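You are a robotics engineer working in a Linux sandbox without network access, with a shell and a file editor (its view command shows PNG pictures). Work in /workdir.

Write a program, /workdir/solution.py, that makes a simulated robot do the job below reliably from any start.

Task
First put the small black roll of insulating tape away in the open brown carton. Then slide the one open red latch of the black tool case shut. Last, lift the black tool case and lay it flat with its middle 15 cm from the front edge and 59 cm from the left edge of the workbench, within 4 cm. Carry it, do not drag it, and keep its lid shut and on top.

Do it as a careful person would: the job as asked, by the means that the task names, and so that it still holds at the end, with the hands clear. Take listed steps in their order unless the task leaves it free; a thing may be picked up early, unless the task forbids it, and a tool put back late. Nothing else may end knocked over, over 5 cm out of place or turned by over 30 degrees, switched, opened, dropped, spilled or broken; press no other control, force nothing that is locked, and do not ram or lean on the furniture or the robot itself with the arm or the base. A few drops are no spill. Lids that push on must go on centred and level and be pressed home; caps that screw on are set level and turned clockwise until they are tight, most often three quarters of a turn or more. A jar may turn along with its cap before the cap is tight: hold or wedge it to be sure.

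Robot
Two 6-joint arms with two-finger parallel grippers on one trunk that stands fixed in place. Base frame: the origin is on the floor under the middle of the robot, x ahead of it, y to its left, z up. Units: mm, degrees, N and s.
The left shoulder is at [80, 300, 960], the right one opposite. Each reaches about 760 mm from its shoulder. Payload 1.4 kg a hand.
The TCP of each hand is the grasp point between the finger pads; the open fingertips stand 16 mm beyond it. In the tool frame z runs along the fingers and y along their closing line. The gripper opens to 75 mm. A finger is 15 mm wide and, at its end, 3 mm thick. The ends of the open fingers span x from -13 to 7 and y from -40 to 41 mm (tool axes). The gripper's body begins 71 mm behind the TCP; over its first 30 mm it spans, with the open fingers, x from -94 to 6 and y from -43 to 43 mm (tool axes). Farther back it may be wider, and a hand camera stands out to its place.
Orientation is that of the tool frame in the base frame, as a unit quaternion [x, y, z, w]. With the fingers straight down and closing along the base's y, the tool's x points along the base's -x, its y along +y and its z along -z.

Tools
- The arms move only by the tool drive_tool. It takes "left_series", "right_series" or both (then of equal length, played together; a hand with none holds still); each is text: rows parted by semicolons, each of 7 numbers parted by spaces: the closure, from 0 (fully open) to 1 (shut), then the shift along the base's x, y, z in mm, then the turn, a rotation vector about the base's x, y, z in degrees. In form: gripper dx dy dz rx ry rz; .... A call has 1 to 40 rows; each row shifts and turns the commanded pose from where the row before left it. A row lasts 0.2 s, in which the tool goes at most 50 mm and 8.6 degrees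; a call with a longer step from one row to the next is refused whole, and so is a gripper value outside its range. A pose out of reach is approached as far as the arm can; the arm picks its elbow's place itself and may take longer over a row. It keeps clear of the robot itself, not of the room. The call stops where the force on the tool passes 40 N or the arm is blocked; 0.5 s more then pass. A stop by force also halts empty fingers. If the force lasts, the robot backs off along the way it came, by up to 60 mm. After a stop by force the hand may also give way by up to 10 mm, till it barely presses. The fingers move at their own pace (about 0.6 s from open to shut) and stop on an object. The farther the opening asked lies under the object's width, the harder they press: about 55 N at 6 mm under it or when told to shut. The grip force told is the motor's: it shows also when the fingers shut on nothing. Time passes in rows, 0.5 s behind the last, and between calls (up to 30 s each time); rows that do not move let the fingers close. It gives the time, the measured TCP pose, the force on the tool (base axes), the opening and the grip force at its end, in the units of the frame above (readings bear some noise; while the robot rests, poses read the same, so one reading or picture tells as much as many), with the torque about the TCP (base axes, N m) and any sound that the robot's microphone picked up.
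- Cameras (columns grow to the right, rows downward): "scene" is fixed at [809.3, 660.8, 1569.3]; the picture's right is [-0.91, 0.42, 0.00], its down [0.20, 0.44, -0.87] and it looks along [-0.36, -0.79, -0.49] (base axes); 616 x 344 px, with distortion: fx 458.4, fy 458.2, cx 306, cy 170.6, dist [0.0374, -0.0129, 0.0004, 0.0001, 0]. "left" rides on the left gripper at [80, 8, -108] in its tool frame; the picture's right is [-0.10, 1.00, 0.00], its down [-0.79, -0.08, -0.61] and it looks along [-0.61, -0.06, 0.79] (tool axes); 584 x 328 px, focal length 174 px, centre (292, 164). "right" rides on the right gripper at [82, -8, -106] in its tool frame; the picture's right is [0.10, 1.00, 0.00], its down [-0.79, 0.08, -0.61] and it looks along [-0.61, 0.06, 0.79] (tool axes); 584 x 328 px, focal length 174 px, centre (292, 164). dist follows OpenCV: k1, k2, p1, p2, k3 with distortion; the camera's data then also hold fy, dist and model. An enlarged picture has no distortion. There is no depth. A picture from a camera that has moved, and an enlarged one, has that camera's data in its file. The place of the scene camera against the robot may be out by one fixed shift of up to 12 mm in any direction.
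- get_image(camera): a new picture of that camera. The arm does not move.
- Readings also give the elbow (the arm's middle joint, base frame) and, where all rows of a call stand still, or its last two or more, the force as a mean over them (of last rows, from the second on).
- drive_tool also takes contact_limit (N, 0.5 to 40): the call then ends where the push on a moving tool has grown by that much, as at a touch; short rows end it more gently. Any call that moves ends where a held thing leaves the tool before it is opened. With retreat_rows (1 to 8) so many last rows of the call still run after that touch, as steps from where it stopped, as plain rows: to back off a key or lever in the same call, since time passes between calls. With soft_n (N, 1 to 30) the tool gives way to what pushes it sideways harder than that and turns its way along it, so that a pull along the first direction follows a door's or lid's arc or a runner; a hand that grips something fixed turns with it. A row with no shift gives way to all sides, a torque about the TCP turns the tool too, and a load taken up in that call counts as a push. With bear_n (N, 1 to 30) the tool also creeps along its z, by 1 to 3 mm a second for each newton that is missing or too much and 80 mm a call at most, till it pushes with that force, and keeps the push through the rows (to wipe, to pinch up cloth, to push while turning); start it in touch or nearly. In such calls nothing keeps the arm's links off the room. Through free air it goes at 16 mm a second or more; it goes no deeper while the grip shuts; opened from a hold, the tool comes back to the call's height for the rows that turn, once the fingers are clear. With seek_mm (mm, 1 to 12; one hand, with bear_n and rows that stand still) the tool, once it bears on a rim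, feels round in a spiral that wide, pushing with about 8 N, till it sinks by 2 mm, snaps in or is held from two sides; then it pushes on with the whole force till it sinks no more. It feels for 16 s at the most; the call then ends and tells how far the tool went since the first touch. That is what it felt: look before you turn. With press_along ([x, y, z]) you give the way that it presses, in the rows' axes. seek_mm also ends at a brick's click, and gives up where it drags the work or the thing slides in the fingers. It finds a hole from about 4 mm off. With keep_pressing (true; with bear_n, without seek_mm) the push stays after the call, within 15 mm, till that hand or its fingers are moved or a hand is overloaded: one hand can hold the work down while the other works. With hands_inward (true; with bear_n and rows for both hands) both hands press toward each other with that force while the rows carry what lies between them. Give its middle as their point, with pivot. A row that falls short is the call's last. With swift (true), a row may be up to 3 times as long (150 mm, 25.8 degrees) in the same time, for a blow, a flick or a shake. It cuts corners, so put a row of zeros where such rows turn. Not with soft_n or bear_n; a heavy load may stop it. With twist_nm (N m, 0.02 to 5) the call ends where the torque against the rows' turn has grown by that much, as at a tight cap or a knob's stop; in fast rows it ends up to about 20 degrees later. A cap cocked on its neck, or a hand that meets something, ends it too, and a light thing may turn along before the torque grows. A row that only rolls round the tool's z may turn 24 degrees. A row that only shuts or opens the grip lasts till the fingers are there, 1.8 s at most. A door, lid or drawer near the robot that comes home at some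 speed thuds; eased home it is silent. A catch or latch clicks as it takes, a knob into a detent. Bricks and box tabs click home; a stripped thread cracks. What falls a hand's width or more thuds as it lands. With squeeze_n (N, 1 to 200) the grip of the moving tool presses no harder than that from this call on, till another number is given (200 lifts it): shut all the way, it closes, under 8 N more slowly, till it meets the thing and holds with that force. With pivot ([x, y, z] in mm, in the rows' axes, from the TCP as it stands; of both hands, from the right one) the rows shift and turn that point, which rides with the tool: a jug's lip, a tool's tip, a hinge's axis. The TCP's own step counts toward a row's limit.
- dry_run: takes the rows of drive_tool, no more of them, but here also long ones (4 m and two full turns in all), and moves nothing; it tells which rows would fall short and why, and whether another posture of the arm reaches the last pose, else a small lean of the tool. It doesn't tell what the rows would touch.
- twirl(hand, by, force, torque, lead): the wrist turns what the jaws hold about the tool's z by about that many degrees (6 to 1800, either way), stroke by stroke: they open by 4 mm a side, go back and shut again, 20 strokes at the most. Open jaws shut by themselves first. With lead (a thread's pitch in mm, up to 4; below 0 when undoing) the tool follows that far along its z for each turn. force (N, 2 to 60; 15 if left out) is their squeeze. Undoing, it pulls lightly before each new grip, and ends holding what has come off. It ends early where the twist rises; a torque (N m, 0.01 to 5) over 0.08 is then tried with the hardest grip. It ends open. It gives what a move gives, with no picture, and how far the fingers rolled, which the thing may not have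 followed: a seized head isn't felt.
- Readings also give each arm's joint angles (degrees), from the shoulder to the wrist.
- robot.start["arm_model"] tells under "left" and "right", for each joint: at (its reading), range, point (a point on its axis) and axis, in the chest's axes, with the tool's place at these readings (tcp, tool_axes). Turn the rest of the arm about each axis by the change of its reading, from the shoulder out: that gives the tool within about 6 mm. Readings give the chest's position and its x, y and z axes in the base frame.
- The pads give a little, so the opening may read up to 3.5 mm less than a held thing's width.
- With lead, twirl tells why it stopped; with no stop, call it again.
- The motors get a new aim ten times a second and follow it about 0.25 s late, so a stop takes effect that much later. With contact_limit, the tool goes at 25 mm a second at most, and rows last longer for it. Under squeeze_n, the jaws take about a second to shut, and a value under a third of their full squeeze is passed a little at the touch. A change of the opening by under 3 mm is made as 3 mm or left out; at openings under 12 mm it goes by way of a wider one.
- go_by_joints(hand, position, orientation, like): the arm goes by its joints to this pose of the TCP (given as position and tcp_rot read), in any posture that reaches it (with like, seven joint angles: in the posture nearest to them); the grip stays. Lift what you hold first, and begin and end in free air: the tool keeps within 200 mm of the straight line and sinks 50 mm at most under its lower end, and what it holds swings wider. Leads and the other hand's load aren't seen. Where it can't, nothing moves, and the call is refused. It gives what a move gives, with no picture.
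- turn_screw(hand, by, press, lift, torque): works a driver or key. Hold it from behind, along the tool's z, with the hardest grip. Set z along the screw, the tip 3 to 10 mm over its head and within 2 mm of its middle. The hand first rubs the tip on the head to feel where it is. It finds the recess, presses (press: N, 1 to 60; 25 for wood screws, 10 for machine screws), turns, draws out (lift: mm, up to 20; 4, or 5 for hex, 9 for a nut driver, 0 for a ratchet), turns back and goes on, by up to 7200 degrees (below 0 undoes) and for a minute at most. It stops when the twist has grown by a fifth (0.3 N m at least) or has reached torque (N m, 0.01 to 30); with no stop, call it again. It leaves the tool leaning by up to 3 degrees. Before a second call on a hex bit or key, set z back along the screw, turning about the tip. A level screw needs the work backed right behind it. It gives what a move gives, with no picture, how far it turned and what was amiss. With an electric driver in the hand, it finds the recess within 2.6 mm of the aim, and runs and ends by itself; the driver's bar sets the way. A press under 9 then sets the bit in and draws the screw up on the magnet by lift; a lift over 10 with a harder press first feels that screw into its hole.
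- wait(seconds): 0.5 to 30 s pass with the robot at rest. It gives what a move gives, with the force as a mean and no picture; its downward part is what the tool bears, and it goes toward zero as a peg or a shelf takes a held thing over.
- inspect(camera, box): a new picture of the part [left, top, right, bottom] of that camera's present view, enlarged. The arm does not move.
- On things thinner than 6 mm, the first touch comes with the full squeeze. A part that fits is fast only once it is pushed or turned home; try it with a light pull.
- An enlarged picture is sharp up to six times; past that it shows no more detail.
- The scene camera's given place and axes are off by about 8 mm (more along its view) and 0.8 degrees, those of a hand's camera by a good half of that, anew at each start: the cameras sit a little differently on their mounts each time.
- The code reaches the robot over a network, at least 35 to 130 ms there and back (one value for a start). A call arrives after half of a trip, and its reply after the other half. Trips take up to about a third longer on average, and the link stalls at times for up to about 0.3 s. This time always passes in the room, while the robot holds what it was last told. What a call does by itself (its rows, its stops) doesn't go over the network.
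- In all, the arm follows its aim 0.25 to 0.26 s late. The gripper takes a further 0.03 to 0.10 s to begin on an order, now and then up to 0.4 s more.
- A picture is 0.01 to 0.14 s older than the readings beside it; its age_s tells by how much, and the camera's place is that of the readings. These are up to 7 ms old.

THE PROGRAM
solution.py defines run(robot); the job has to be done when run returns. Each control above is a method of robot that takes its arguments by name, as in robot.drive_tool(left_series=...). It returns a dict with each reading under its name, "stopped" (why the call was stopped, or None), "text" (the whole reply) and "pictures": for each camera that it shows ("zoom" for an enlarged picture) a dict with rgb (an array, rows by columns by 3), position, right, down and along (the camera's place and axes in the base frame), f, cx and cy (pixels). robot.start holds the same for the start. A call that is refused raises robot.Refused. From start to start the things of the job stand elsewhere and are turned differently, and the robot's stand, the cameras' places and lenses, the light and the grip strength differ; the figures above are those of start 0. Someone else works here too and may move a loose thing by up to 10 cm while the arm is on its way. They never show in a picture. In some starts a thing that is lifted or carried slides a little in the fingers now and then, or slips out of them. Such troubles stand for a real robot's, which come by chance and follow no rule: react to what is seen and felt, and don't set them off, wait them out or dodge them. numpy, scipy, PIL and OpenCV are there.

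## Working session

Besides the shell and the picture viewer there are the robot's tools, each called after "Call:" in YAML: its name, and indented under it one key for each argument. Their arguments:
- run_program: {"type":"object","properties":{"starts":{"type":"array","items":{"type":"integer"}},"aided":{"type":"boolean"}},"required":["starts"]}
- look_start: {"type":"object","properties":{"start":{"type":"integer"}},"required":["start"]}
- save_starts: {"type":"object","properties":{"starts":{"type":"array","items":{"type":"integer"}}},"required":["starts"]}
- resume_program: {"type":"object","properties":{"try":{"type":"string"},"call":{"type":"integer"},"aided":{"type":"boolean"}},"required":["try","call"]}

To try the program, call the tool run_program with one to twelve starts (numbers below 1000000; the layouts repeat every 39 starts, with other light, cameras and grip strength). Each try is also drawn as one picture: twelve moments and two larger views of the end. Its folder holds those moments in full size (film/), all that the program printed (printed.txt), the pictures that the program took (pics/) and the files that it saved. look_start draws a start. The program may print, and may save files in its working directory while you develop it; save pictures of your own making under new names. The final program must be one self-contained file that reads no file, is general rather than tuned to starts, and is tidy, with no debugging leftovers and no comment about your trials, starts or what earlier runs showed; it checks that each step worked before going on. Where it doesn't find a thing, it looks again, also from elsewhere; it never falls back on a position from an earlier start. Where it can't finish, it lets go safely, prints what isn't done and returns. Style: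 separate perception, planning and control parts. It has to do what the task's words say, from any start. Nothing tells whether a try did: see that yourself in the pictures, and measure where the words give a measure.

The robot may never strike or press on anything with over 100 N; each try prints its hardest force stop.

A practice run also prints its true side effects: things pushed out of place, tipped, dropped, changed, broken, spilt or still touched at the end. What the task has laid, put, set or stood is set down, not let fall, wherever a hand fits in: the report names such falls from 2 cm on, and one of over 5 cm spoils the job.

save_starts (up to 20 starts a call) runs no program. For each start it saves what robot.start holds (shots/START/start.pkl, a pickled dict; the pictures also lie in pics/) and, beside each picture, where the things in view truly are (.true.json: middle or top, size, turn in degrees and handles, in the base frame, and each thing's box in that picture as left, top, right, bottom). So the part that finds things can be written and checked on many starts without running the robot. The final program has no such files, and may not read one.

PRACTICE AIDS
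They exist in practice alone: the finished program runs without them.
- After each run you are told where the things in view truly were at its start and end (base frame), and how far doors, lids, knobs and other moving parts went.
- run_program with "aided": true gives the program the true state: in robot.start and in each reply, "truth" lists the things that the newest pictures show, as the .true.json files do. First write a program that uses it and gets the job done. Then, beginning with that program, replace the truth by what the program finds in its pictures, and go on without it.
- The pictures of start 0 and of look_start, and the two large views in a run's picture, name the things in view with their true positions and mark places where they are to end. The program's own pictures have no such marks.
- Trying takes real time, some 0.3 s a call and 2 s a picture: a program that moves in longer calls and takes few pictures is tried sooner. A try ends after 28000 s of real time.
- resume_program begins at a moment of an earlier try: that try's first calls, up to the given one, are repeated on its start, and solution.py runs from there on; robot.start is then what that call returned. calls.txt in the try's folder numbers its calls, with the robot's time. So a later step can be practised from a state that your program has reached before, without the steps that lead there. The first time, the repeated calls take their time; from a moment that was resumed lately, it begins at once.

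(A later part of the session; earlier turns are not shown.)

Call:
run_program:
  starts: [117,118,119,120,121,122,123,124,125,126,127,128]
  aided: false

```text
start 117: the program ran to its end; ended at 390 s after 134 calls; force stops 0; side effects: none; picture: runs/054_start117/film.png
truly, at the start (base frame, mm): insulating tape roll middle [670.0, -420.0, 984.0], turned -90.0 degrees; small carton middle [441.0, 16.0, 934.0], turned -178.0 degrees; left case latch middle [561.0, -258.0, 938.0], slid to 26.0 (shut 0.0, open 26.0); tool case middle [663.0, -385.0, 919.0], turned -90.0 degrees; workbench top top [680.0, -660.0, 900.0], turned -90.0 degrees; brass spacer middle [419.0, 35.0, 914.0], turned -138.0 degrees; brass spacer middle [465.0, 37.0, 914.0], turned -178.0 degrees; cable scrap middle [622.0, 471.0, 904.0], turned -50.0 degrees; brass spacer middle [443.0, 16.0, 914.0], turned -158.0 degrees; side carton flap middle [394.0, 15.0, 986.0], turned to 0.0 degrees (shut -130.0, open 80.0); back carton flap middle [443.0, -48.0, 1001.0], turned to -0.0 degrees (shut -100.0, open 104.0); right case latch middle [548.0, -489.0, 938.0], slid to 0.0 (shut 0.0, open 26.0); cable scrap middle [683.0, 490.0, 904.0], turned -90.0 degrees; tool case lid middle [665.0, -385.0, 962.0], turned to -0.0 degrees (shut 0.0, open 175.0); wired control panel middle [696.0, -83.0, 922.0], turned -90.0 degrees; flux pen middle [641.0, -601.0, 910.0], turned 138.0 degrees
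truly, at the end (base frame, mm): insulating tape roll middle [443.0, 35.0, 932.0], turned -42.0 degrees; small carton middle [441.0, 16.0, 934.0], turned -178.0 degrees; left case latch middle [375.0, -281.0, 938.0], slid to 0.0 (shut 0.0, open 26.0); tool case middle [489.0, -385.0, 919.0], turned -90.0 degrees; workbench top top [680.0, -660.0, 900.0], turned -90.0 degrees; right case latch middle [374.0, -490.0, 938.0], slid to 0.0 (shut 0.0, open 26.0); tool case lid middle [491.0, -385.0, 962.0], turned to -0.0 degrees (shut 0.0, open 175.0); brass spacer middle [419.0, 35.0, 914.0], turned -138.0 degrees; cable scrap middle [622.0, 471.0, 904.0], turned -50.0 degrees; brass spacer middle [443.0, 16.0, 914.0], turned -158.0 degrees; side carton flap middle [394.0, 15.0, 986.0], turned to 0.0 degrees (shut -130.0, open 80.0); cable scrap middle [683.0, 490.0, 904.0], turned -90.0 degrees; back carton flap middle [443.0, -48.0, 1001.0], turned to -0.0 degrees (shut -100.0, open 104.0); flux pen middle [641.0, -601.0, 910.0], turned 138.0 degrees
truly, parts that move: left case latch slides from 0 (shut) to 26 (open) mm: 26 at the start, -0 to 26 on the way, 0 at the end; side carton flap turns from -130 (shut) to 80 (open) degrees: 0 at the start, 0 to 0 on the way, 0 at the end; back carton flap turns from -100 (shut) to 104 (open) degrees: -0 at the start, -0 to -0 on the way, -0 at the end; right case latch slides from 0 (shut) to 26 (open) mm: 0 at the start, 0 to 0 on the way, 0 at the end; tool case lid turns from 0 (shut) to 175 (open) degrees: -0 at the start, -0 to 0.1 on the way, -0 at the end; lamp lower arm turns from -3 (shut) to 45 (open) degrees: -0 at the start, -0 to -0 on the way, -0 at the end; lamp swivel turns from -100 (shut) to 5 (open) degrees: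 -0 at the start, -0 to -0 on the way, -0 at the end; lamp upper arm turns from -30 (shut) to 50 (open) degrees: -0 at the start, -0 to -0 on the way, -0 at the end
Setback: the tape is not where it was.
Done.

start 118: the program ran to its end; ended at 409 s after 162 calls; force stops 0; side effects: none; picture: runs/054_start118/film.png
truly, at the start (base frame, mm): insulating tape roll middle [620.0, -370.0, 984.0], turned -90.0 degrees; small carton middle [483.0, -3.0, 934.0], turned -91.0 degrees; left case latch middle [511.0, -208.0, 938.0], slid to 26.0 (shut 0.0, open 26.0); tool case middle [613.0, -335.0, 919.0], turned -90.0 degrees; workbench top top [630.0, -610.0, 900.0], turned -90.0 degrees; right case latch middle [498.0, -439.0, 938.0], slid to 0.0 (shut 0.0, open 26.0); brass spacer middle [463.0, 22.0, 914.0], turned -91.0 degrees; cable scrap middle [572.0, 521.0, 904.0], turned -50.0 degrees; flux pen middle [591.0, -551.0, 910.0], turned 138.0 degrees; back carton flap middle [547.0, -4.0, 1001.0], turned to -0.0 degrees (shut -100.0, open 104.0); flux pen cap middle [586.0, -583.0, 910.0], turned 99.0 degrees; side carton flap middle [482.0, -50.0, 986.0], turned to 0.0 degrees (shut -130.0, open 80.0); tool case lid middle [615.0, -335.0, 962.0], turned to -0.0 degrees (shut 0.0, open 175.0); cable scrap middle [633.0, 540.0, 904.0], turned -90.0 degrees; ball bearing middle [630.0, -636.0, 905.0], turned -90.0 degrees
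truly, at the end (base frame, mm): insulating tape roll middle [469.0, -7.0, 932.0], turned -90.0 degrees; small carton middle [483.0, -3.0, 934.0], turned -91.0 degrees; left case latch middle [331.0, -230.0, 938.0], slid to 0.0 (shut 0.0, open 26.0); tool case middle [442.0, -338.0, 919.0], turned -92.0 degrees; workbench top top [630.0, -610.0, 900.0], turned -90.0 degrees; tool case lid middle [444.0, -338.0, 962.0], turned to -0.0 degrees (shut 0.0, open 175.0); side carton flap middle [482.0, -50.0, 986.0], turned to 0.0 degrees (shut -130.0, open 80.0); flux pen middle [591.0, -551.0, 910.0], turned 138.0 degrees; cable scrap middle [572.0, 521.0, 904.0], turned -50.0 degrees; lamp upper arm middle [780.0, -341.0, 1316.0], turned to -0.0 degrees (shut -30.0, open 50.0); cordless drill middle [750.0, -547.0, 1040.0], turned -123.0 degrees; flux pen cap middle [586.0, -583.0, 910.0], turned 99.0 degrees; back carton flap middle [547.0, -4.0, 1001.0], turned to -0.0 degrees (shut -100.0, open 104.0); magnifier lamp head middle [656.0, -582.0, 1403.0], turned to -0.0 degrees (shut -40.0, open 40.0); cable scrap middle [633.0, 540.0, 904.0], turned -90.0 degrees; left battery release tab middle [755.0, -511.0, 927.0], slid to -0.0 (shut 0.0, open 3.0)
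truly, parts that move: left case latch slides from 0 (shut) to 26 (open) mm: 26 at the start, -0 to 26 on the way, 0 at the end; right case latch slides from 0 (shut) to 26 (open) mm: 0 at the start, 0 to 0 on the way, 0 at the end; back carton flap turns from -100 (shut) to 104 (open) degrees: -0 at the start, -0 to -0 on the way, -0 at the end; side carton flap turns from -130 (shut) to 80 (open) degrees: 0 at the start, 0 to 0 on the way, 0 at the end; tool case lid turns from 0 (shut) to 175 (open) degrees: -0 at the start, -0 to 0.1 on the way, -0 at the end; lamp upper arm turns from -30 (shut) to 50 (open) degrees: -0 at the start, -0 to -0 on the way, -0 at the end; right battery release tab slides from 0 (shut) to 3 (open) mm: -0 at the start, -0 to -0 on the way, -0 at the end; lamp lower arm turns from -3 (shut) to 45 (open) degrees: -0 at the start, -0 to -0 on the way, -0 at the end
Setback: the tape is not where it was.
Setback: the case sags in the fingers.
Done.

start 119: the program ran to its end; ended at 321 s after 122 calls; force stops 0; side effects: none; picture: runs/054_start119/film.png
truly, at the start (base frame, mm): insulating tape roll middle [620.0, -420.0, 984.0], turned -90.0 degrees; small carton middle [470.0, -119.0, 934.0], turned -12.0 degrees; left case latch middle [511.0, -258.0, 938.0], slid to 26.0 (shut 0.0, open 26.0); tool case middle [613.0, -385.0, 919.0], turned -90.0 degrees; workbench top top [630.0, -660.0, 900.0], turned -90.0 degrees; right case latch middle [498.0, -489.0, 938.0], slid to 0.0 (shut 0.0, open 26.0); cable scrap middle [572.0, 471.0, 904.0], turned -50.0 degrees; tool case lid middle [615.0, -385.0, 962.0], turned to -0.0 degrees (shut 0.0, open 175.0); back carton flap middle [483.0, -56.0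, 1001.0], turned to -0.0 degrees (shut -100.0, open 104.0); flux pen middle [591.0, -601.0, 910.0], turned 138.0 degrees; cable scrap middle [633.0, 490.0, 904.0], turned -90.0 degrees; flux pen cap middle [586.0, -633.0, 910.0], turned 99.0 degrees; brass spacer middle [441.0, -134.0, 914.0], turned -12.0 degrees; brass spacer middle [487.0, -143.0, 914.0], turned 28.0 degrees; side carton flap middle [516.0, -128.0, 986.0], turned to 0.0 degrees (shut -130.0, open 80.0)
truly, at the end (base frame, mm): insulating tape roll middle [462.0, -139.0, 932.0], turned -96.0 degrees; small carton middle [470.0, -119.0, 934.0], turned -12.0 degrees; left case latch middle [325.0, -280.0, 938.0], slid to 0.0 (shut 0.0, open 26.0); tool case middle [447.0, -377.0, 919.0], turned -86.0 degrees; workbench top top [630.0, -660.0, 900.0], turned -90.0 degrees; tool case lid middle [449.0, -377.0, 962.0], turned to -0.0 degrees (shut 0.0, open 175.0); right case latch middle [340.0, -489.0, 938.0], slid to 0.0 (shut 0.0, open 26.0); cable scrap middle [572.0, 471.0, 904.0], turned -50.0 degrees; brass spacer middle [441.0, -134.0, 914.0], turned -12.0 degrees; side carton flap middle [516.0, -128.0, 986.0], turned to 0.0 degrees (shut -130.0, open 80.0); back carton flap middle [483.0, -56.0, 1001.0], turned to -0.0 degrees (shut -100.0, open 104.0); cable scrap middle [633.0, 490.0, 904.0], turned -90.0 degrees; flux pen middle [591.0, -601.0, 910.0], turned 138.0 degrees; flux pen cap middle [586.0, -633.0, 910.0], turned 99.0 degrees
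truly, parts that move: left case latch slides from 0 (shut) to 26 (open) mm: 26 at the start, -0 to 26 on the way, 0 at the end; right case latch slides from 0 (shut) to 26 (open) mm: 0 at the start, 0 to 0 on the way, 0 at the end; tool case lid turns from 0 (shut) to 175 (open) degrees: -0 at the start, -0 to -0 on the way, -0 at the end; back carton flap turns from -100 (shut) to 104 (open) degrees: -0 at the start, -0 to -0 on the way, -0 at the end; side carton flap turns from -130 (shut) to 80 (open) degrees: 0 at the start, 0 to 0 on the way, 0 at the end; lamp upper arm turns from -30 (shut) to 50 (open) degrees: -0 at the start, -0 to -0 on the way, -0 at the end; lamp lower arm turns from -3 (shut) to 45 (open) degrees: -0 at the start, -0 to -0 on the way, -0 at the end; lamp swivel turns from -100 (shut) to 5 (open) degrees: -0 at the start, -0 to -0 on the way, -0 at the end
Done.

start 120: the program ran to its end; ended at 325 s after 128 calls; force stops 0; side effects: none; picture: runs/054_start120/film.png
truly, at the start (base frame, mm): insulating tape roll middle [670.0, -420.0, 984.0], turned -90.0 degrees; small carton middle [509.0, 30.0, 934.0], turned -35.0 degrees; left case latch middle [561.0, -258.0, 938.0], slid to 26.0 (shut 0.0, open 26.0); tool case middle [663.0, -385.0, 919.0], turned -90.0 degrees; workbench top top [680.0, -660.0, 900.0], turned -90.0 degrees; cable scrap middle [622.0, 471.0, 904.0], turned -50.0 degrees; brass spacer middle [477.0, 28.0, 914.0], turned -35.0 degrees; back carton flap middle [546.0, 83.0, 1001.0], turned to -0.0 degrees (shut -100.0, open 104.0); brass spacer middle [507.0, 31.0, 914.0], turned -15.0 degrees; right case latch middle [548.0, -489.0, 938.0], slid to 0.0 (shut 0.0, open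 26.0); brass spacer middle [515.0, 2.0, 914.0], turned 5.0 degrees; cable scrap middle [683.0, 490.0, 904.0], turned -90.0 degrees; side carton flap middle [547.0, 3.0, 986.0], turned to 0.0 degrees (shut -130.0, open 80.0); tool case lid middle [665.0, -385.0, 962.0], turned to -0.0 degrees (shut 0.0, open 175.0); wired control panel middle [696.0, -83.0, 922.0], turned -90.0 degrees; flux pen middle [641.0, -601.0, 910.0], turned 138.0 degrees
truly, at the end (base frame, mm): insulating tape roll middle [493.0, 11.0, 932.0], turned -32.0 degrees; small carton middle [509.0, 30.0, 934.0], turned -35.0 degrees; left case latch middle [379.0, -276.0, 938.0], slid to 0.0 (shut 0.0, open 26.0); tool case middle [493.0, -382.0, 919.0], turned -91.0 degrees; workbench top top [680.0, -660.0, 900.0], turned -90.0 degrees; tool case lid middle [494.0, -382.0, 962.0], turned to -0.0 degrees (shut 0.0, open 175.0); right case latch middle [377.0, -485.0, 938.0], slid to 0.0 (shut 0.0, open 26.0); cable scrap middle [622.0, 471.0, 904.0], turned -50.0 degrees; brass spacer middle [477.0, 28.0, 914.0], turned -35.0 degrees; back carton flap middle [546.0, 83.0, 1001.0], turned to -0.0 degrees (shut -100.0, open 104.0); brass spacer middle [507.0, 31.0, 914.0], turned -15.0 degrees; cable scrap middle [683.0, 490.0, 904.0], turned -90.0 degrees; side carton flap middle [547.0, 3.0, 986.0], turned to 0.0 degrees (shut -130.0, open 80.0); flux pen middle [641.0, -601.0, 910.0], turned 138.0 degrees
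truly, parts that move: left case latch slides from 0 (shut) to 26 (open) mm: 26 at the start, -0 to 26 on the way, 0 at the end; back carton flap turns from -100 (shut) to 104 (open) degrees: -0 at the start, -0 to -0 on the way, -0 at the end; right case latch slides from 0 (shut) to 26 (open) mm: 0 at the start, 0 to 0 on the way, 0 at the end; side carton flap turns from -130 (shut) to 80 (open) degrees: 0 at the start, 0 to 0 on the way, 0 at the end; tool case lid turns from 0 (shut) to 175 (open) degrees: -0 at the start, -0 to -0 on the way, -0 at the end; lamp lower arm turns from -3 (shut) to 45 (open) degrees: -0 at the start, -0 to -0 on the way, -0 at the end; lamp swivel turns from -100 (shut) to 5 (open) degrees: -0 at the start, -0 to -0 on the way, -0 at the end; left battery release tab slides from 0 (shut) to 3 (open) mm: -0 at the start, -0 to -0 on the way, -0 at the end
Done.

start 121: the program ran to its end; ended at 325 s after 128 calls; force stops 0; side effects: none; picture: runs/054_start121/film.png
truly, at the start (base frame, mm): insulating tape roll middle [620.0, -470.0, 984.0], turned -90.0 degrees; small carton middle [412.0, -157.0, 934.0], turned -38.0 degrees; left case latch middle [511.0, -308.0, 938.0], slid to 26.0 (shut 0.0, open 26.0); tool case middle [613.0, -435.0, 919.0], turned -90.0 degrees; workbench top top [630.0, -710.0, 900.0], turned -90.0 degrees; right case latch middle [498.0, -539.0, 938.0], slid to 0.0 (shut 0.0, open 26.0); brass spacer middle [416.0, -186.0, 914.0], turned 2.0 degrees; side carton flap middle [449.0, -186.0, 986.0], turned to 0.0 degrees (shut -130.0, open 80.0); brass spacer middle [410.0, -156.0, 914.0], turned -18.0 degrees; tool case lid middle [615.0, -435.0, 962.0], turned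 to -0.0 degrees (shut 0.0, open 175.0); back carton flap middle [452.0, -106.0, 1001.0], turned to -0.0 degrees (shut -100.0, open 104.0); flux pen cap middle [586.0, -683.0, 910.0], turned 99.0 degrees
truly, at the end (base frame, mm): insulating tape roll middle [401.0, -170.0, 932.0], turned -115.0 degrees; small carton middle [412.0, -157.0, 934.0], turned -38.0 degrees; left case latch middle [329.0, -334.0, 938.0], slid to 0.0 (shut 0.0, open 26.0); tool case middle [444.0, -439.0, 919.0], turned -90.0 degrees; workbench top top [630.0, -710.0, 900.0], turned -90.0 degrees; tool case lid middle [445.0, -439.0, 962.0], turned to -0.0 degrees (shut 0.0, open 175.0); right case latch middle [328.0, -542.0, 938.0], slid to 0.0 (shut 0.0, open 26.0); side carton flap middle [449.0, -186.0, 986.0], turned to 0.0 degrees (shut -130.0, open 80.0); cable scrap middle [572.0, 421.0, 904.0], turned -50.0 degrees; brass spacer middle [410.0, -156.0, 914.0], turned -18.0 degrees; back carton flap middle [452.0, -106.0, 1001.0], turned to -0.0 degrees (shut -100.0, open 104.0); cable scrap middle [633.0, 440.0, 904.0], turned -90.0 degrees; flux pen middle [591.0, -651.0, 910.0], turned 138.0 degrees
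truly, parts that move: left case latch slides from 0 (shut) to 26 (open) mm: 26 at the start, -0 to 26 on the way, 0 at the end; right case latch slides from 0 (shut) to 26 (open) mm: 0 at the start, 0 to 0 on the way, 0 at the end; side carton flap turns from -130 (shut) to 80 (open) degrees: 0 at the start, 0 to 0 on the way, 0 at the end; tool case lid turns from 0 (shut) to 175 (open) degrees: -0 at the start, -0 to -0 on the way, -0 at the end; back carton flap turns from -100 (shut) to 104 (open) degrees: -0 at the start, -0 to -0 on the way, -0 at the end; lamp upper arm turns from -30 (shut) to 50 (open) degrees: -0 at the start, -0 to -0 on the way, -0 at the end; lamp lower arm turns from -3 (shut) to 45 (open) degrees: -0 at the start, -0 to -0 on the way, -0 at the end; lamp swivel turns from -100 (shut) to 5 (open) degrees: -0 at the start, -0 to -0 on the way, -0 at the end
Done.

start 122: the program ran to its end; ended at 16 s after 9 calls; force stops 0; side effects: none; picture: runs/054_start122/film.png
truly, at the start (base frame, mm): insulating tape roll middle [620.0, -420.0, 984.0], turned -90.0 degrees; small carton middle [441.0, -30.0, 934.0], turned -24.0 degrees; left case latch middle [511.0, -258.0, 938.0], slid to 26.0 (shut 0.0, open 26.0); tool case middle [613.0, -385.0, 919.0], turned -90.0 degrees; cable scrap middle [572.0, 471.0, 904.0], turned -50.0 degrees; cable scrap middle [633.0, 490.0, 904.0], turned -90.0 degrees; right case latch middle [498.0, -489.0, 938.0], slid to 0.0 (shut 0.0, open 26.0); back carton flap middle [467.0, 29.0, 1001.0], turned to -0.0 degrees (shut -100.0, open 104.0); brass spacer middle [439.0, -29.0, 914.0], turned -4.0 degrees; brass spacer middle [452.0, -57.0, 914.0], turned 16.0 degrees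; side carton flap middle [484.0, -49.0, 986.0], turned to 0.0 degrees (shut -130.0, open 80.0); lamp swivel middle [778.0, 49.0, 1002.0], turned to -0.0 degrees (shut -100.0, open 5.0); tool case lid middle [615.0, -385.0, 962.0], turned to -0.0 degrees (shut 0.0, open 175.0); wired control panel middle [646.0, -83.0, 922.0], turned -90.0 degrees; lamp clamp cord middle [898.0, 104.0, 912.0]
truly, at the end (base frame, mm): insulating tape roll middle [620.0, -420.0, 984.0], turned -90.0 degrees; small carton middle [441.0, -30.0, 934.0], turned -24.0 degrees; left case latch middle [511.0, -258.0, 938.0], slid to 26.0 (shut 0.0, open 26.0); tool case middle [613.0, -385.0, 919.0], turned -90.0 degrees; cable scrap middle [572.0, 471.0, 904.0], turned -50.0 degrees; cable scrap middle [633.0, 490.0, 904.0], turned -90.0 degrees; right case latch middle [498.0, -489.0, 938.0], slid to 0.0 (shut 0.0, open 26.0); back carton flap middle [467.0, 29.0, 1001.0], turned to -0.0 degrees (shut -100.0, open 104.0); side carton flap middle [484.0, -49.0, 986.0], turned to 0.0 degrees (shut -130.0, open 80.0); lamp swivel middle [778.0, 49.0, 1002.0], turned to -0.0 degrees (shut -100.0, open 5.0); tool case lid middle [615.0, -385.0, 962.0], turned to -0.0 degrees (shut 0.0, open 175.0); wired control panel middle [646.0, -83.0, 922.0], turned -90.0 degrees; lamp clamp cord middle [898.0, 104.0, 912.0]; battery charger middle [810.0, 625.0, 924.0], turned -90.0 degrees
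truly, parts that move: left case latch slides from 0 (shut) to 26 (open) mm: 26 at the start, 26 to 26 on the way, 26 at the end; right case latch slides from 0 (shut) to 26 (open) mm: 0 at the start, 0 to 0 on the way, 0 at the end; back carton flap turns from -100 (shut) to 104 (open) degrees: -0 at the start, -0 to -0 on the way, -0 at the end; side carton flap turns from -130 (shut) to 80 (open) degrees: 0 at the start, 0 to 0 on the way, 0 at the end; lamp swivel turns from -100 (shut) to 5 (open) degrees: -0 at the start, -0 to -0 on the way, -0 at the end; tool case lid turns from 0 (shut) to 175 (open) degrees: -0 at the start, -0 to -0 on the way, -0 at the end
Setback: the wrist bends no further.
Setback: the wrist bends no further.
Setback: the wrist bends no further.
Setback: the wrist bends no further.
Not done: finding the things; putting the tape in the carton; shutting the latch; carrying the case to its place

start 123: the program ran to its end; ended at 417 s after 161 calls; force stops 0; side effects: none; picture: runs/054_start123/film.png
truly, at the start (base frame, mm): insulating tape roll middle [720.0, -370.0, 984.0], turned -90.0 degrees; small carton middle [466.0, 30.0, 934.0], turned -138.0 degrees; left case latch middle [611.0, -208.0, 938.0], slid to 26.0 (shut 0.0, open 26.0); tool case middle [713.0, -335.0, 919.0], turned -90.0 degrees; workbench top top [730.0, -610.0, 900.0], turned -90.0 degrees; brass spacer middle [471.0, 62.0, 914.0], turned -138.0 degrees; side carton flap middle [431.0, -1.0, 986.0], turned to 0.0 degrees (shut -130.0, open 80.0); right case latch middle [598.0, -439.0, 938.0], slid to 0.0 (shut 0.0, open 26.0); cable scrap middle [672.0, 521.0, 904.0], turned -50.0 degrees; back carton flap middle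 [509.0, -18.0, 1001.0], turned to -0.0 degrees (shut -100.0, open 104.0); cable scrap middle [733.0, 540.0, 904.0], turned -90.0 degrees; tool case lid middle [715.0, -335.0, 962.0], turned to -0.0 degrees (shut 0.0, open 175.0)
truly, at the end (base frame, mm): insulating tape roll middle [460.0, 39.0, 932.0], turned -39.0 degrees; small carton middle [466.0, 30.0, 934.0], turned -138.0 degrees; left case latch middle [446.0, -237.0, 938.0], slid to 0.0 (shut 0.0, open 26.0); tool case middle [561.0, -341.0, 919.0], turned -90.0 degrees; workbench top top [730.0, -610.0, 900.0], turned -90.0 degrees; right case latch middle [446.0, -446.0, 938.0], slid to 0.0 (shut 0.0, open 26.0); tool case lid middle [563.0, -342.0, 962.0], turned to -0.0 degrees (shut 0.0, open 175.0); side carton flap middle [431.0, -1.0, 986.0], turned to 0.0 degrees (shut -130.0, open 80.0); cable scrap middle [672.0, 521.0, 904.0], turned -50.0 degrees; back carton flap middle [509.0, -18.0, 1001.0], turned to -0.0 degrees (shut -100.0, open 104.0); cable scrap middle [733.0, 540.0, 904.0], turned -90.0 degrees; flux pen middle [691.0, -551.0, 910.0], turned 138.0 degrees; flux pen cap middle [686.0, -583.0, 910.0], turned 99.0 degrees
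truly, parts that move: left case latch slides from 0 (shut) to 26 (open) mm: 26 at the start, -0 to 26 on the way, 0 at the end; side carton flap turns from -130 (shut) to 80 (open) degrees: 0 at the start, 0 to 0 on the way, 0 at the end; right case latch slides from 0 (shut) to 26 (open) mm: 0 at the start, 0 to 0 on the way, 0 at the end; back carton flap turns from -100 (shut) to 104 (open) degrees: -0 at the start, -0 to -0 on the way, -0 at the end; tool case lid turns from 0 (shut) to 175 (open) degrees: -0 at the start, -0 to -0 on the way, -0 at the end; lamp upper arm turns from -30 (shut) to 50 (open) degrees: -0 at the start, -0 to -0 on the way, -0 at the end; lamp lower arm turns from -3 (shut) to 45 (open) degrees: -0 at the start, -0 to -0 on the way, -0 at the end; lamp swivel turns from -100 (shut) to 5 (open) degrees: -0 at the start, -0 to -0 on the way, -0 at the end
Done.

start 124: the program ran to its end; ended at 333 s after 126 calls; force stops 0; side effects: none; picture: runs/054_start124/film.png
truly, at the start (base frame, mm): insulating tape roll middle [620.0, -470.0, 984.0], turned -90.0 degrees; small carton middle [366.0, -192.0, 934.0], turned 30.0 degrees; left case latch middle [511.0, -308.0, 938.0], slid to 26.0 (shut 0.0, open 26.0); tool case middle [613.0, -435.0, 919.0], turned -90.0 degrees; workbench top top [630.0, -710.0, 900.0], turned -90.0 degrees; right case latch middle [498.0, -539.0, 938.0], slid to 0.0 (shut 0.0, open 26.0); cable scrap middle [572.0, 421.0, 904.0], turned -50.0 degrees; back carton flap middle [334.0, -136.0, 1001.0], turned to -0.0 degrees (shut -100.0, open 104.0); side carton flap middle [406.0, -169.0, 986.0], turned to 0.0 degrees (shut -130.0, open 80.0); cable scrap middle [633.0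, 440.0, 904.0], turned -90.0 degrees; tool case lid middle [615.0, -435.0, 962.0], turned to -0.0 degrees (shut 0.0, open 175.0); flux pen middle [591.0, -651.0, 910.0], turned 138.0 degrees; flux pen cap middle [586.0, -683.0, 910.0], turned 99.0 degrees
truly, at the end (base frame, mm): insulating tape roll middle [372.0, -209.0, 932.0], turned -48.0 degrees; small carton middle [366.0, -192.0, 934.0], turned 30.0 degrees; left case latch middle [325.0, -328.0, 938.0], slid to 0.0 (shut 0.0, open 26.0); tool case middle [445.0, -427.0, 919.0], turned -87.0 degrees; workbench top top [630.0, -710.0, 900.0], turned -90.0 degrees; tool case lid middle [447.0, -427.0, 962.0], turned to -0.0 degrees (shut 0.0, open 175.0); right case latch middle [335.0, -537.0, 938.0], slid to 0.0 (shut 0.0, open 26.0); side carton flap middle [406.0, -169.0, 986.0], turned to 0.0 degrees (shut -130.0, open 80.0); back carton flap middle [334.0, -136.0, 1001.0], turned to -0.0 degrees (shut -100.0, open 104.0); brass spacer middle [394.0, -199.0, 914.0], turned 70.0 degrees; cable scrap middle [572.0, 421.0, 904.0], turned -50.0 degrees; flux pen middle [591.0, -651.0, 910.0], turned 138.0 degrees
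truly, parts that move: left case latch slides from 0 (shut) to 26 (open) mm: 26 at the start, -0 to 26 on the way, 0 at the end; right case latch slides from 0 (shut) to 26 (open) mm: 0 at the start, 0 to 0 on the way, 0 at the end; back carton flap turns from -100 (shut) to 104 (open) degrees: -0 at the start, -0 to -0 on the way, -0 at the end; side carton flap turns from -130 (shut) to 80 (open) degrees: 0 at the start, 0 to 0 on the way, 0 at the end; tool case lid turns from 0 (shut) to 175 (open) degrees: -0 at the start, -0 to -0 on the way, -0 at the end; lamp upper arm turns from -30 (shut) to 50 (open) degrees: -0 at the start, -0 to -0 on the way, -0 at the end; lamp lower arm turns from -3 (shut) to 45 (open) degrees: -0 at the start, -0 to -0 on the way, -0 at the end; lamp swivel turns from -100 (shut) to 5 (open) degrees: -0 at the start, -0 to -0 on the way, -0 at the end
Done.

start 125: the program ran to its end; ended at 350 s after 135 calls; force stops 0; side effects: none; picture: runs/054_start125/film.png
truly, at the start (base frame, mm): insulating tape roll middle [670.0, -370.0, 984.0], turned -90.0 degrees; small carton middle [520.0, 48.0, 934.0], turned 101.0 degrees; left case latch middle [561.0, -208.0, 938.0], slid to 26.0 (shut 0.0, open 26.0); tool case middle [663.0, -335.0, 919.0], turned -90.0 degrees; workbench top top [680.0, -610.0, 900.0], turned -90.0 degrees; side carton flap middle [511.0, 94.0, 986.0], turned to 0.0 degrees (shut -130.0, open 80.0); right case latch middle [548.0, -439.0, 938.0], slid to 0.0 (shut 0.0, open 26.0); back carton flap middle [457.0, 36.0, 1001.0], turned to -0.0 degrees (shut -100.0, open 104.0); cable scrap middle [622.0, 521.0, 904.0], turned -50.0 degrees; tool case lid middle [665.0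, -335.0, 962.0], turned to -0.0 degrees (shut 0.0, open 175.0); cable scrap middle [683.0, 540.0, 904.0], turned -90.0 degrees; flux pen middle [641.0, -551.0, 910.0], turned 138.0 degrees; flux pen cap middle [636.0, -583.0, 910.0], turned 99.0 degrees; wired control panel middle [696.0, -33.0, 922.0], turned -90.0 degrees
truly, at the end (base frame, mm): insulating tape roll middle [531.0, 47.0, 932.0], turned 0.0 degrees; small carton middle [520.0, 48.0, 934.0], turned 101.0 degrees; left case latch middle [385.0, -229.0, 938.0], slid to 0.0 (shut 0.0, open 26.0); tool case middle [502.0, -331.0, 919.0], turned -89.0 degrees; workbench top top [680.0, -610.0, 900.0], turned -90.0 degrees; right case latch middle [389.0, -437.0, 938.0], slid to 0.0 (shut 0.0, open 26.0); tool case lid middle [504.0, -331.0, 962.0], turned to -0.0 degrees (shut 0.0, open 175.0); side carton flap middle [511.0, 94.0, 986.0], turned to 0.0 degrees (shut -130.0, open 80.0); back carton flap middle [457.0, 36.0, 1001.0], turned to -0.0 degrees (shut -100.0, open 104.0); cable scrap middle [622.0, 521.0, 904.0], turned -50.0 degrees; cable scrap middle [683.0, 540.0, 904.0], turned -90.0 degrees; flux pen middle [641.0, -551.0, 910.0], turned 138.0 degrees; flux pen cap middle [636.0, -583.0, 910.0], turned 99.0 degrees
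truly, parts that move: left case latch slides from 0 (shut) to 26 (open) mm: 26 at the start, -0 to 26 on the way, 0 at the end; side carton flap turns from -130 (shut) to 80 (open) degrees: 0 at the start, 0 to 0 on the way, 0 at the end; right case latch slides from 0 (shut) to 26 (open) mm: 0 at the start, 0 to 0 on the way, 0 at the end; back carton flap turns from -100 (shut) to 104 (open) degrees: -0 at the start, -0 to -0 on the way, -0 at the end; tool case lid turns from 0 (shut) to 175 (open) degrees: -0 at the start, -0 to -0 on the way, -0 at the end; lamp upper arm turns from -30 (shut) to 50 (open) degrees: -0 at the start, -0 to -0 on the way, -0 at the end; drill trigger slides from 0 (shut) to 8 (open) mm: -0 at the start, -0 to -0 on the way, -0 at the end; magnifier lamp head turns from -40 (shut) to 40 (open) degrees: -0 at the start, -0 to -0 on the way, -0 at the end
Done.

start 126: the program ran to its end; ended at 310 s after 117 calls; force stops 0; side effects: none; picture: runs/054_start126/film.png
truly, at the start (base frame, mm): insulating tape roll middle [620.0, -420.0, 984.0], turned -90.0 degrees; small carton middle [430.0, -42.0, 934.0], turned 30.0 degrees; left case latch middle [511.0, -258.0, 938.0], slid to 26.0 (shut 0.0, open 26.0); tool case middle [613.0, -385.0, 919.0], turned -90.0 degrees; workbench top top [630.0, -660.0, 900.0], turned -90.0 degrees; right case latch middle [498.0, -489.0, 938.0], slid to 0.0 (shut 0.0, open 26.0); back carton flap middle [398.0, 14.0, 1001.0], turned to -0.0 degrees (shut -100.0, open 104.0); cable scrap middle [572.0, 471.0, 904.0], turned -50.0 degrees; side carton flap middle [471.0, -19.0, 986.0], turned to 0.0 degrees (shut -130.0, open 80.0); brass spacer middle [428.0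, -43.0, 914.0], turned 50.0 degrees; tool case lid middle [615.0, -385.0, 962.0], turned to -0.0 degrees (shut 0.0, open 175.0); flux pen middle [591.0, -601.0, 910.0], turned 138.0 degrees; cable scrap middle [633.0, 490.0, 904.0], turned -90.0 degrees; brass spacer middle [458.0, -49.0, 914.0], turned 70.0 degrees; flux pen cap middle [586.0, -633.0, 910.0], turned 99.0 degrees
truly, at the end (base frame, mm): insulating tape roll middle [437.0, -62.0, 932.0], turned -50.0 degrees; small carton middle [430.0, -42.0, 934.0], turned 30.0 degrees; left case latch middle [339.0, -279.0, 938.0], slid to 0.0 (shut 0.0, open 26.0); tool case middle [455.0, -382.0, 919.0], turned -89.0 degrees; workbench top top [630.0, -660.0, 900.0], turned -90.0 degrees; tool case lid middle [457.0, -382.0, 962.0], turned to -0.0 degrees (shut 0.0, open 175.0); right case latch middle [342.0, -488.0, 938.0], slid to 0.0 (shut 0.0, open 26.0); back carton flap middle [398.0, 14.0, 1001.0], turned to -0.0 degrees (shut -100.0, open 104.0); cable scrap middle [572.0, 471.0, 904.0], turned -50.0 degrees; side carton flap middle [471.0, -19.0, 986.0], turned to 0.0 degrees (shut -130.0, open 80.0); cable scrap middle [633.0, 490.0, 904.0], turned -90.0 degrees; flux pen middle [591.0, -601.0, 910.0], turned 138.0 degrees; flux pen cap middle [586.0, -633.0, 910.0], turned 99.0 degrees
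truly, parts that move: left case latch slides from 0 (shut) to 26 (open) mm: 26 at the start, -0 to 26 on the way, 0 at the end; right case latch slides from 0 (shut) to 26 (open) mm: 0 at the start, 0 to 0 on the way, 0 at the end; back carton flap turns from -100 (shut) to 104 (open) degrees: -0 at the start, -0 to -0 on the way, -0 at the end; side carton flap turns from -130 (shut) to 80 (open) degrees: 0 at the start, 0 to 0 on the way, 0 at the end; tool case lid turns from 0 (shut) to 175 (open) degrees: -0 at the start, -0 to 0.1 on the way, -0 at the end; lamp lower arm turns from -3 (shut) to 45 (open) degrees: -0 at the start, -0 to -0 on the way, -0 at the end; lamp swivel turns from -100 (shut) to 5 (open) degrees: -0 at the start, -0 to -0 on the way, -0 at the end; lamp upper arm turns from -30 (shut) to 50 (open) degrees: -0 at the start, -0 to -0 on the way, -0 at the end
Done.

start 127: the program ran to its end; ended at 360 s after 144 calls; force stops 0; side effects: none; picture: runs/054_start127/film.png
truly, at the start (base frame, mm): insulating tape roll middle [670.0, -420.0, 984.0], turned -90.0 degrees; small carton middle [512.0, -15.0, 934.0], turned 77.0 degrees; left case latch middle [561.0, -258.0, 938.0], slid to 26.0 (shut 0.0, open 26.0); tool case middle [663.0, -385.0, 919.0], turned -90.0 degrees; workbench top top [680.0, -660.0, 900.0], turned -90.0 degrees; cable scrap middle [622.0, 471.0, 904.0], turned -50.0 degrees; side carton flap middle [522.0, 31.0, 986.0], turned to 0.0 degrees (shut -130.0, open 80.0); right case latch middle [548.0, -489.0, 938.0], slid to 0.0 (shut 0.0, open 26.0); back carton flap middle [449.0, -1.0, 1001.0], turned to -0.0 degrees (shut -100.0, open 104.0); brass spacer middle [536.0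, 1.0, 914.0], turned 117.0 degrees; brass spacer middle [512.0, -17.0, 914.0], turned 97.0 degrees; cable scrap middle [683.0, 490.0, 904.0], turned -90.0 degrees; tool case lid middle [665.0, -385.0, 962.0], turned to -0.0 degrees (shut 0.0, open 175.0); wired control panel middle [696.0, -83.0, 922.0], turned -90.0 degrees; flux pen middle [641.0, -601.0, 910.0], turned 138.0 degrees
truly, at the end (base frame, mm): insulating tape roll middle [526.0, -20.0, 932.0], turned -10.0 degrees; small carton middle [512.0, -15.0, 934.0], turned 77.0 degrees; left case latch middle [390.0, -298.0, 938.0], slid to 0.0 (shut 0.0, open 26.0); tool case middle [510.0, -397.0, 919.0], turned -87.0 degrees; workbench top top [680.0, -660.0, 900.0], turned -90.0 degrees; tool case lid middle [511.0, -397.0, 962.0], turned to -0.0 degrees (shut 0.0, open 175.0); right case latch middle [400.0, -506.0, 938.0], slid to 0.0 (shut 0.0, open 26.0); cable scrap middle [622.0, 471.0, 904.0], turned -50.0 degrees; side carton flap middle [522.0, 31.0, 986.0], turned to 0.0 degrees (shut -130.0, open 80.0); back carton flap middle [449.0, -1.0, 1001.0], turned to -0.0 degrees (shut -100.0, open 104.0); cable scrap middle [683.0, 490.0, 904.0], turned -90.0 degrees; flux pen middle [641.0, -601.0, 910.0], turned 138.0 degrees; flux pen cap middle [636.0, -633.0, 910.0], turned 99.0 degrees
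truly, parts that move: left case latch slides from 0 (shut) to 26 (open) mm: 26 at the start, -0 to 26 on the way, 0 at the end; side carton flap turns from -130 (shut) to 80 (open) degrees: 0 at the start, 0 to 0 on the way, 0 at the end; right case latch slides from 0 (shut) to 26 (open) mm: 0 at the start, 0 to 0 on the way, 0 at the end; back carton flap turns from -100 (shut) to 104 (open) degrees: -0 at the start, -0 to -0 on the way, -0 at the end; tool case lid turns from 0 (shut) to 175 (open) degrees: -0 at the start, -0 to -0 on the way, -0 at the end; lamp lower arm turns from -3 (shut) to 45 (open) degrees: -0 at the start, -0 to -0 on the way, -0 at the end; lamp swivel turns from -100 (shut) to 5 (open) degrees: -0 at the start, -0 to -0 on the way, -0 at the end; lamp upper arm turns from -30 (shut) to 50 (open) degrees: -0 at the start, -0 to -0 on the way, -0 at the end
Done.

start 128: the program ran to its end; ended at 364 s after 146 calls; force stops 0; side effects: none; picture: runs/054_start128/film.png
truly, at the start (base frame, mm): insulating tape roll middle [720.0, -370.0, 984.0], turned -90.0 degrees; small carton middle [499.0, 78.0, 934.0], turned 108.0 degrees; left case latch middle [611.0, -208.0, 938.0], slid to 26.0 (shut 0.0, open 26.0); tool case middle [713.0, -335.0, 919.0], turned -90.0 degrees; workbench top top [730.0, -610.0, 900.0], turned -90.0 degrees; side carton flap middle [485.0, 123.0, 986.0], turned to 0.0 degrees (shut -130.0, open 80.0); back carton flap middle [438.0, 58.0, 1001.0], turned to -0.0 degrees (shut -100.0, open 104.0); right case latch middle [598.0, -439.0, 938.0], slid to 0.0 (shut 0.0, open 26.0); cable scrap middle [672.0, 521.0, 904.0], turned -50.0 degrees; cable scrap middle [733.0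, 540.0, 904.0], turned -90.0 degrees; tool case lid middle [715.0, -335.0, 962.0], turned to -0.0 degrees (shut 0.0, open 175.0)
truly, at the end (base frame, mm): insulating tape roll middle [509.0, 78.0, 932.0], turned -9.0 degrees; small carton middle [499.0, 78.0, 934.0], turned 108.0 degrees; left case latch middle [424.0, -229.0, 938.0], slid to 0.0 (shut 0.0, open 26.0); tool case middle [543.0, -329.0, 919.0], turned -88.0 degrees; workbench top top [730.0, -610.0, 900.0], turned -90.0 degrees; side carton flap middle [485.0, 123.0, 986.0], turned to 0.0 degrees (shut -130.0, open 80.0); right case latch middle [432.0, -438.0, 938.0], slid to 0.0 (shut 0.0, open 26.0); tool case lid middle [545.0, -330.0, 962.0], turned to -0.0 degrees (shut 0.0, open 175.0); back carton flap middle [438.0, 58.0, 1001.0], turned to -0.0 degrees (shut -100.0, open 104.0); cable scrap middle [672.0, 521.0, 904.0], turned -50.0 degrees; cable scrap middle [733.0, 540.0, 904.0], turned -90.0 degrees; flux pen middle [691.0, -551.0, 910.0], turned 138.0 degrees
truly, parts that move: left case latch slides from 0 (shut) to 26 (open) mm: 26 at the start, -0 to 26 on the way, 0 at the end; side carton flap turns from -130 (shut) to 80 (open) degrees: 0 at the start, 0 to 0 on the way, 0 at the end; back carton flap turns from -100 (shut) to 104 (open) degrees: -0 at the start, -0 to -0 on the way, -0 at the end; right case latch slides from 0 (shut) to 26 (open) mm: 0 at the start, 0 to 0 on the way, 0 at the end; tool case lid turns from 0 (shut) to 175 (open) degrees: -0 at the start, -0 to -0 on the way, -0 at the end; lamp upper arm turns from -30 (shut) to 50 (open) degrees: -0 at the start, -0 to -0 on the way, -0 at the end; lamp lower arm turns from -3 (shut) to 45 (open) degrees: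 -0 at the start, -0 to -0 on the way, -0 at the end; lamp swivel turns from -100 (shut) to 5 (open) degrees: -0 at the start, -0 to -0 on the way, -0 at the end
Done.
```

```bash
cd /workdir; cat runs/054_start122/calls.txt | cut -c1-400; cat runs/054_start122/printed.txt; ls runs/054_start122; wc -l src/*
```

```text
1 2.9 s drive_tool
2 3.7 s drive_tool
3 5.3 s drive_tool
4 6.5 s drive_tool
5 8.3 s drive_tool
6 9.5 s drive_tool
7 11.9 s drive_tool
8 13.2 s drive_tool
9 15.6 s drive_tool
Setback: the wrist bends no further.
Setback: the wrist bends no further.
Setback: the wrist bends no further.
Setback: the wrist bends no further.
Not done: finding the things; putting the tape in the carton; shutting the latch; carrying the case to its place
calls.txt
film
film.png
pics
printed.txt
solution.py
   82 src/a_head.py
  301 src/b_engine.py
  189 src/c_shapes.py
  188 src/d_cameras.py
  387 src/e_plan.py
  107 src/g_control.py
  461 src/h_job.py
 1715 total
```

```bash
cd /workdir; cat src/g_control.py
```

```text
# ======================================================================================================
# Control
# ======================================================================================================
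FAST, SLOW = 36, 10             # the length of a row
MOST_ROWS = 40
FREE_LAG, MOST_LAG = 17, 40     # behind its aim: what friction leaves, and what tells that the hand is held up
FULL_SQUEEZE = 200


class Trouble(Exception):
    """A step did not go as planned."""


def length_of(step):
    """A degree counts as much as five millimetres."""
    return max(np.linalg.norm(step[:3]), 5 * np.linalg.norm(step[3:]))


def short_row(reading):
    """The number of the row that was out of reach and ended the call, or None."""
    words = " ".join(str(value) for name, value in reading.items() if "out of reach" in name)
    return next(map(int, re.findall(r"row (\d+)", words)), None)


class Hand:
    """One arm with its gripper. The soft joints come to rest off the aim, so the aim is kept apart from the pose."""

    def __init__(self, robot, side):
        self.robot, self.side, self.arm = robot, side, Arm(robot.start, side)
        self.reading = robot.start
        self.aim, self.closure, self.clicks = self.pose, 0.0, 0

    def read(self, name):
        return np.array(self.reading[f"{self.side}_{name}"], float)

    @property
    def pose(self):
        return Pose(self.read("position"), Rotation.from_quat(self.read("tcp_rot")).as_matrix())

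    @property
    def joints(self):
        return self.read("joint angles")[self.arm.used]

    @property
    def opening(self):
        return float(self.read("gripper_width"))

    @property
    def stopped(self):
        return self.reading.get("stopped")

    @property
    def lag(self):
        return self.pose.step_to(self.aim)

    def drive(self, aims, speed=FAST, **options):
        """Lead the aim through these poses. Tells whether the arm went all the way."""
        steps = []
        for last, aim in zip([self.aim, *aims], aims):
            count = int(length_of(last.step_to(aim)) / speed) + 1
            steps += [last.step_to(aim) / count] * count
        for first in range(0, len(steps), MOST_ROWS):
            rows = steps[first:first + MOST_ROWS]
            series = "; ".join(" ".join(f"{value:.3f}" for value in (self.closure, *row)) for row in rows)
            self.reading = self.robot.drive_tool(**{f"{self.side}_series": series}, **options)
            self.clicks += "click" in str(self.reading.get("heard"))
            last_row = short_row(self.reading)
            self.aim = self.pose if self.stopped else reduce(Pose.stepped, rows[:last_row], self.aim)
            if self.stopped or last_row:
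                return False
        return True

    def aims_for(self, poses):
        """The aims that lie off these poses as the present aim lies off the present pose."""
        pose = self.pose
        return [Pose(target.p + self.aim.p - pose.p, target.R @ pose.R.T @ self.aim.R) for target in poses]

    def move(self, poses, speed=FAST, tolerance=8.0, most_lag=MOST_LAG):
        """Go through the poses, and make up for what the joints leave of the last one."""
        for _ in range(4):
            if not self.drive(self.aims_for(poses), speed) and self.stopped:
                raise Trouble(f"the arm was {self.stopped}")
            poses = poses[-1:]
            if np.linalg.norm(self.pose.step_to(poses[0])) < tolerance:
                return
            if self.arm.learn_wrist_end(self.joints, self.lag[3:]):
                self.give_way("the wrist bends no further")
            if np.linalg.norm(self.lag[:3]) > most_lag:
                self.give_way("something holds the hand up")

    def give_way(self, trouble):
        self.drive([self.pose], SLOW)
        raise Trouble(trouble)

    def fly(self, poses):
        """Move through free air. A large lag there means that the aim was lost track of."""
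        self.move(poses)
        if length_of(self.lag) > FREE_LAG:
            self.aim = self.pose

    def set_opening(self, opening, squeeze=FULL_SQUEEZE):
        self.closure = float(np.clip(1 - opening / FULL_OPENING, 0, 1))
        for _ in range(3):
            if self.drive([self.aim] * 4, squeeze_n=squeeze):
                break
```

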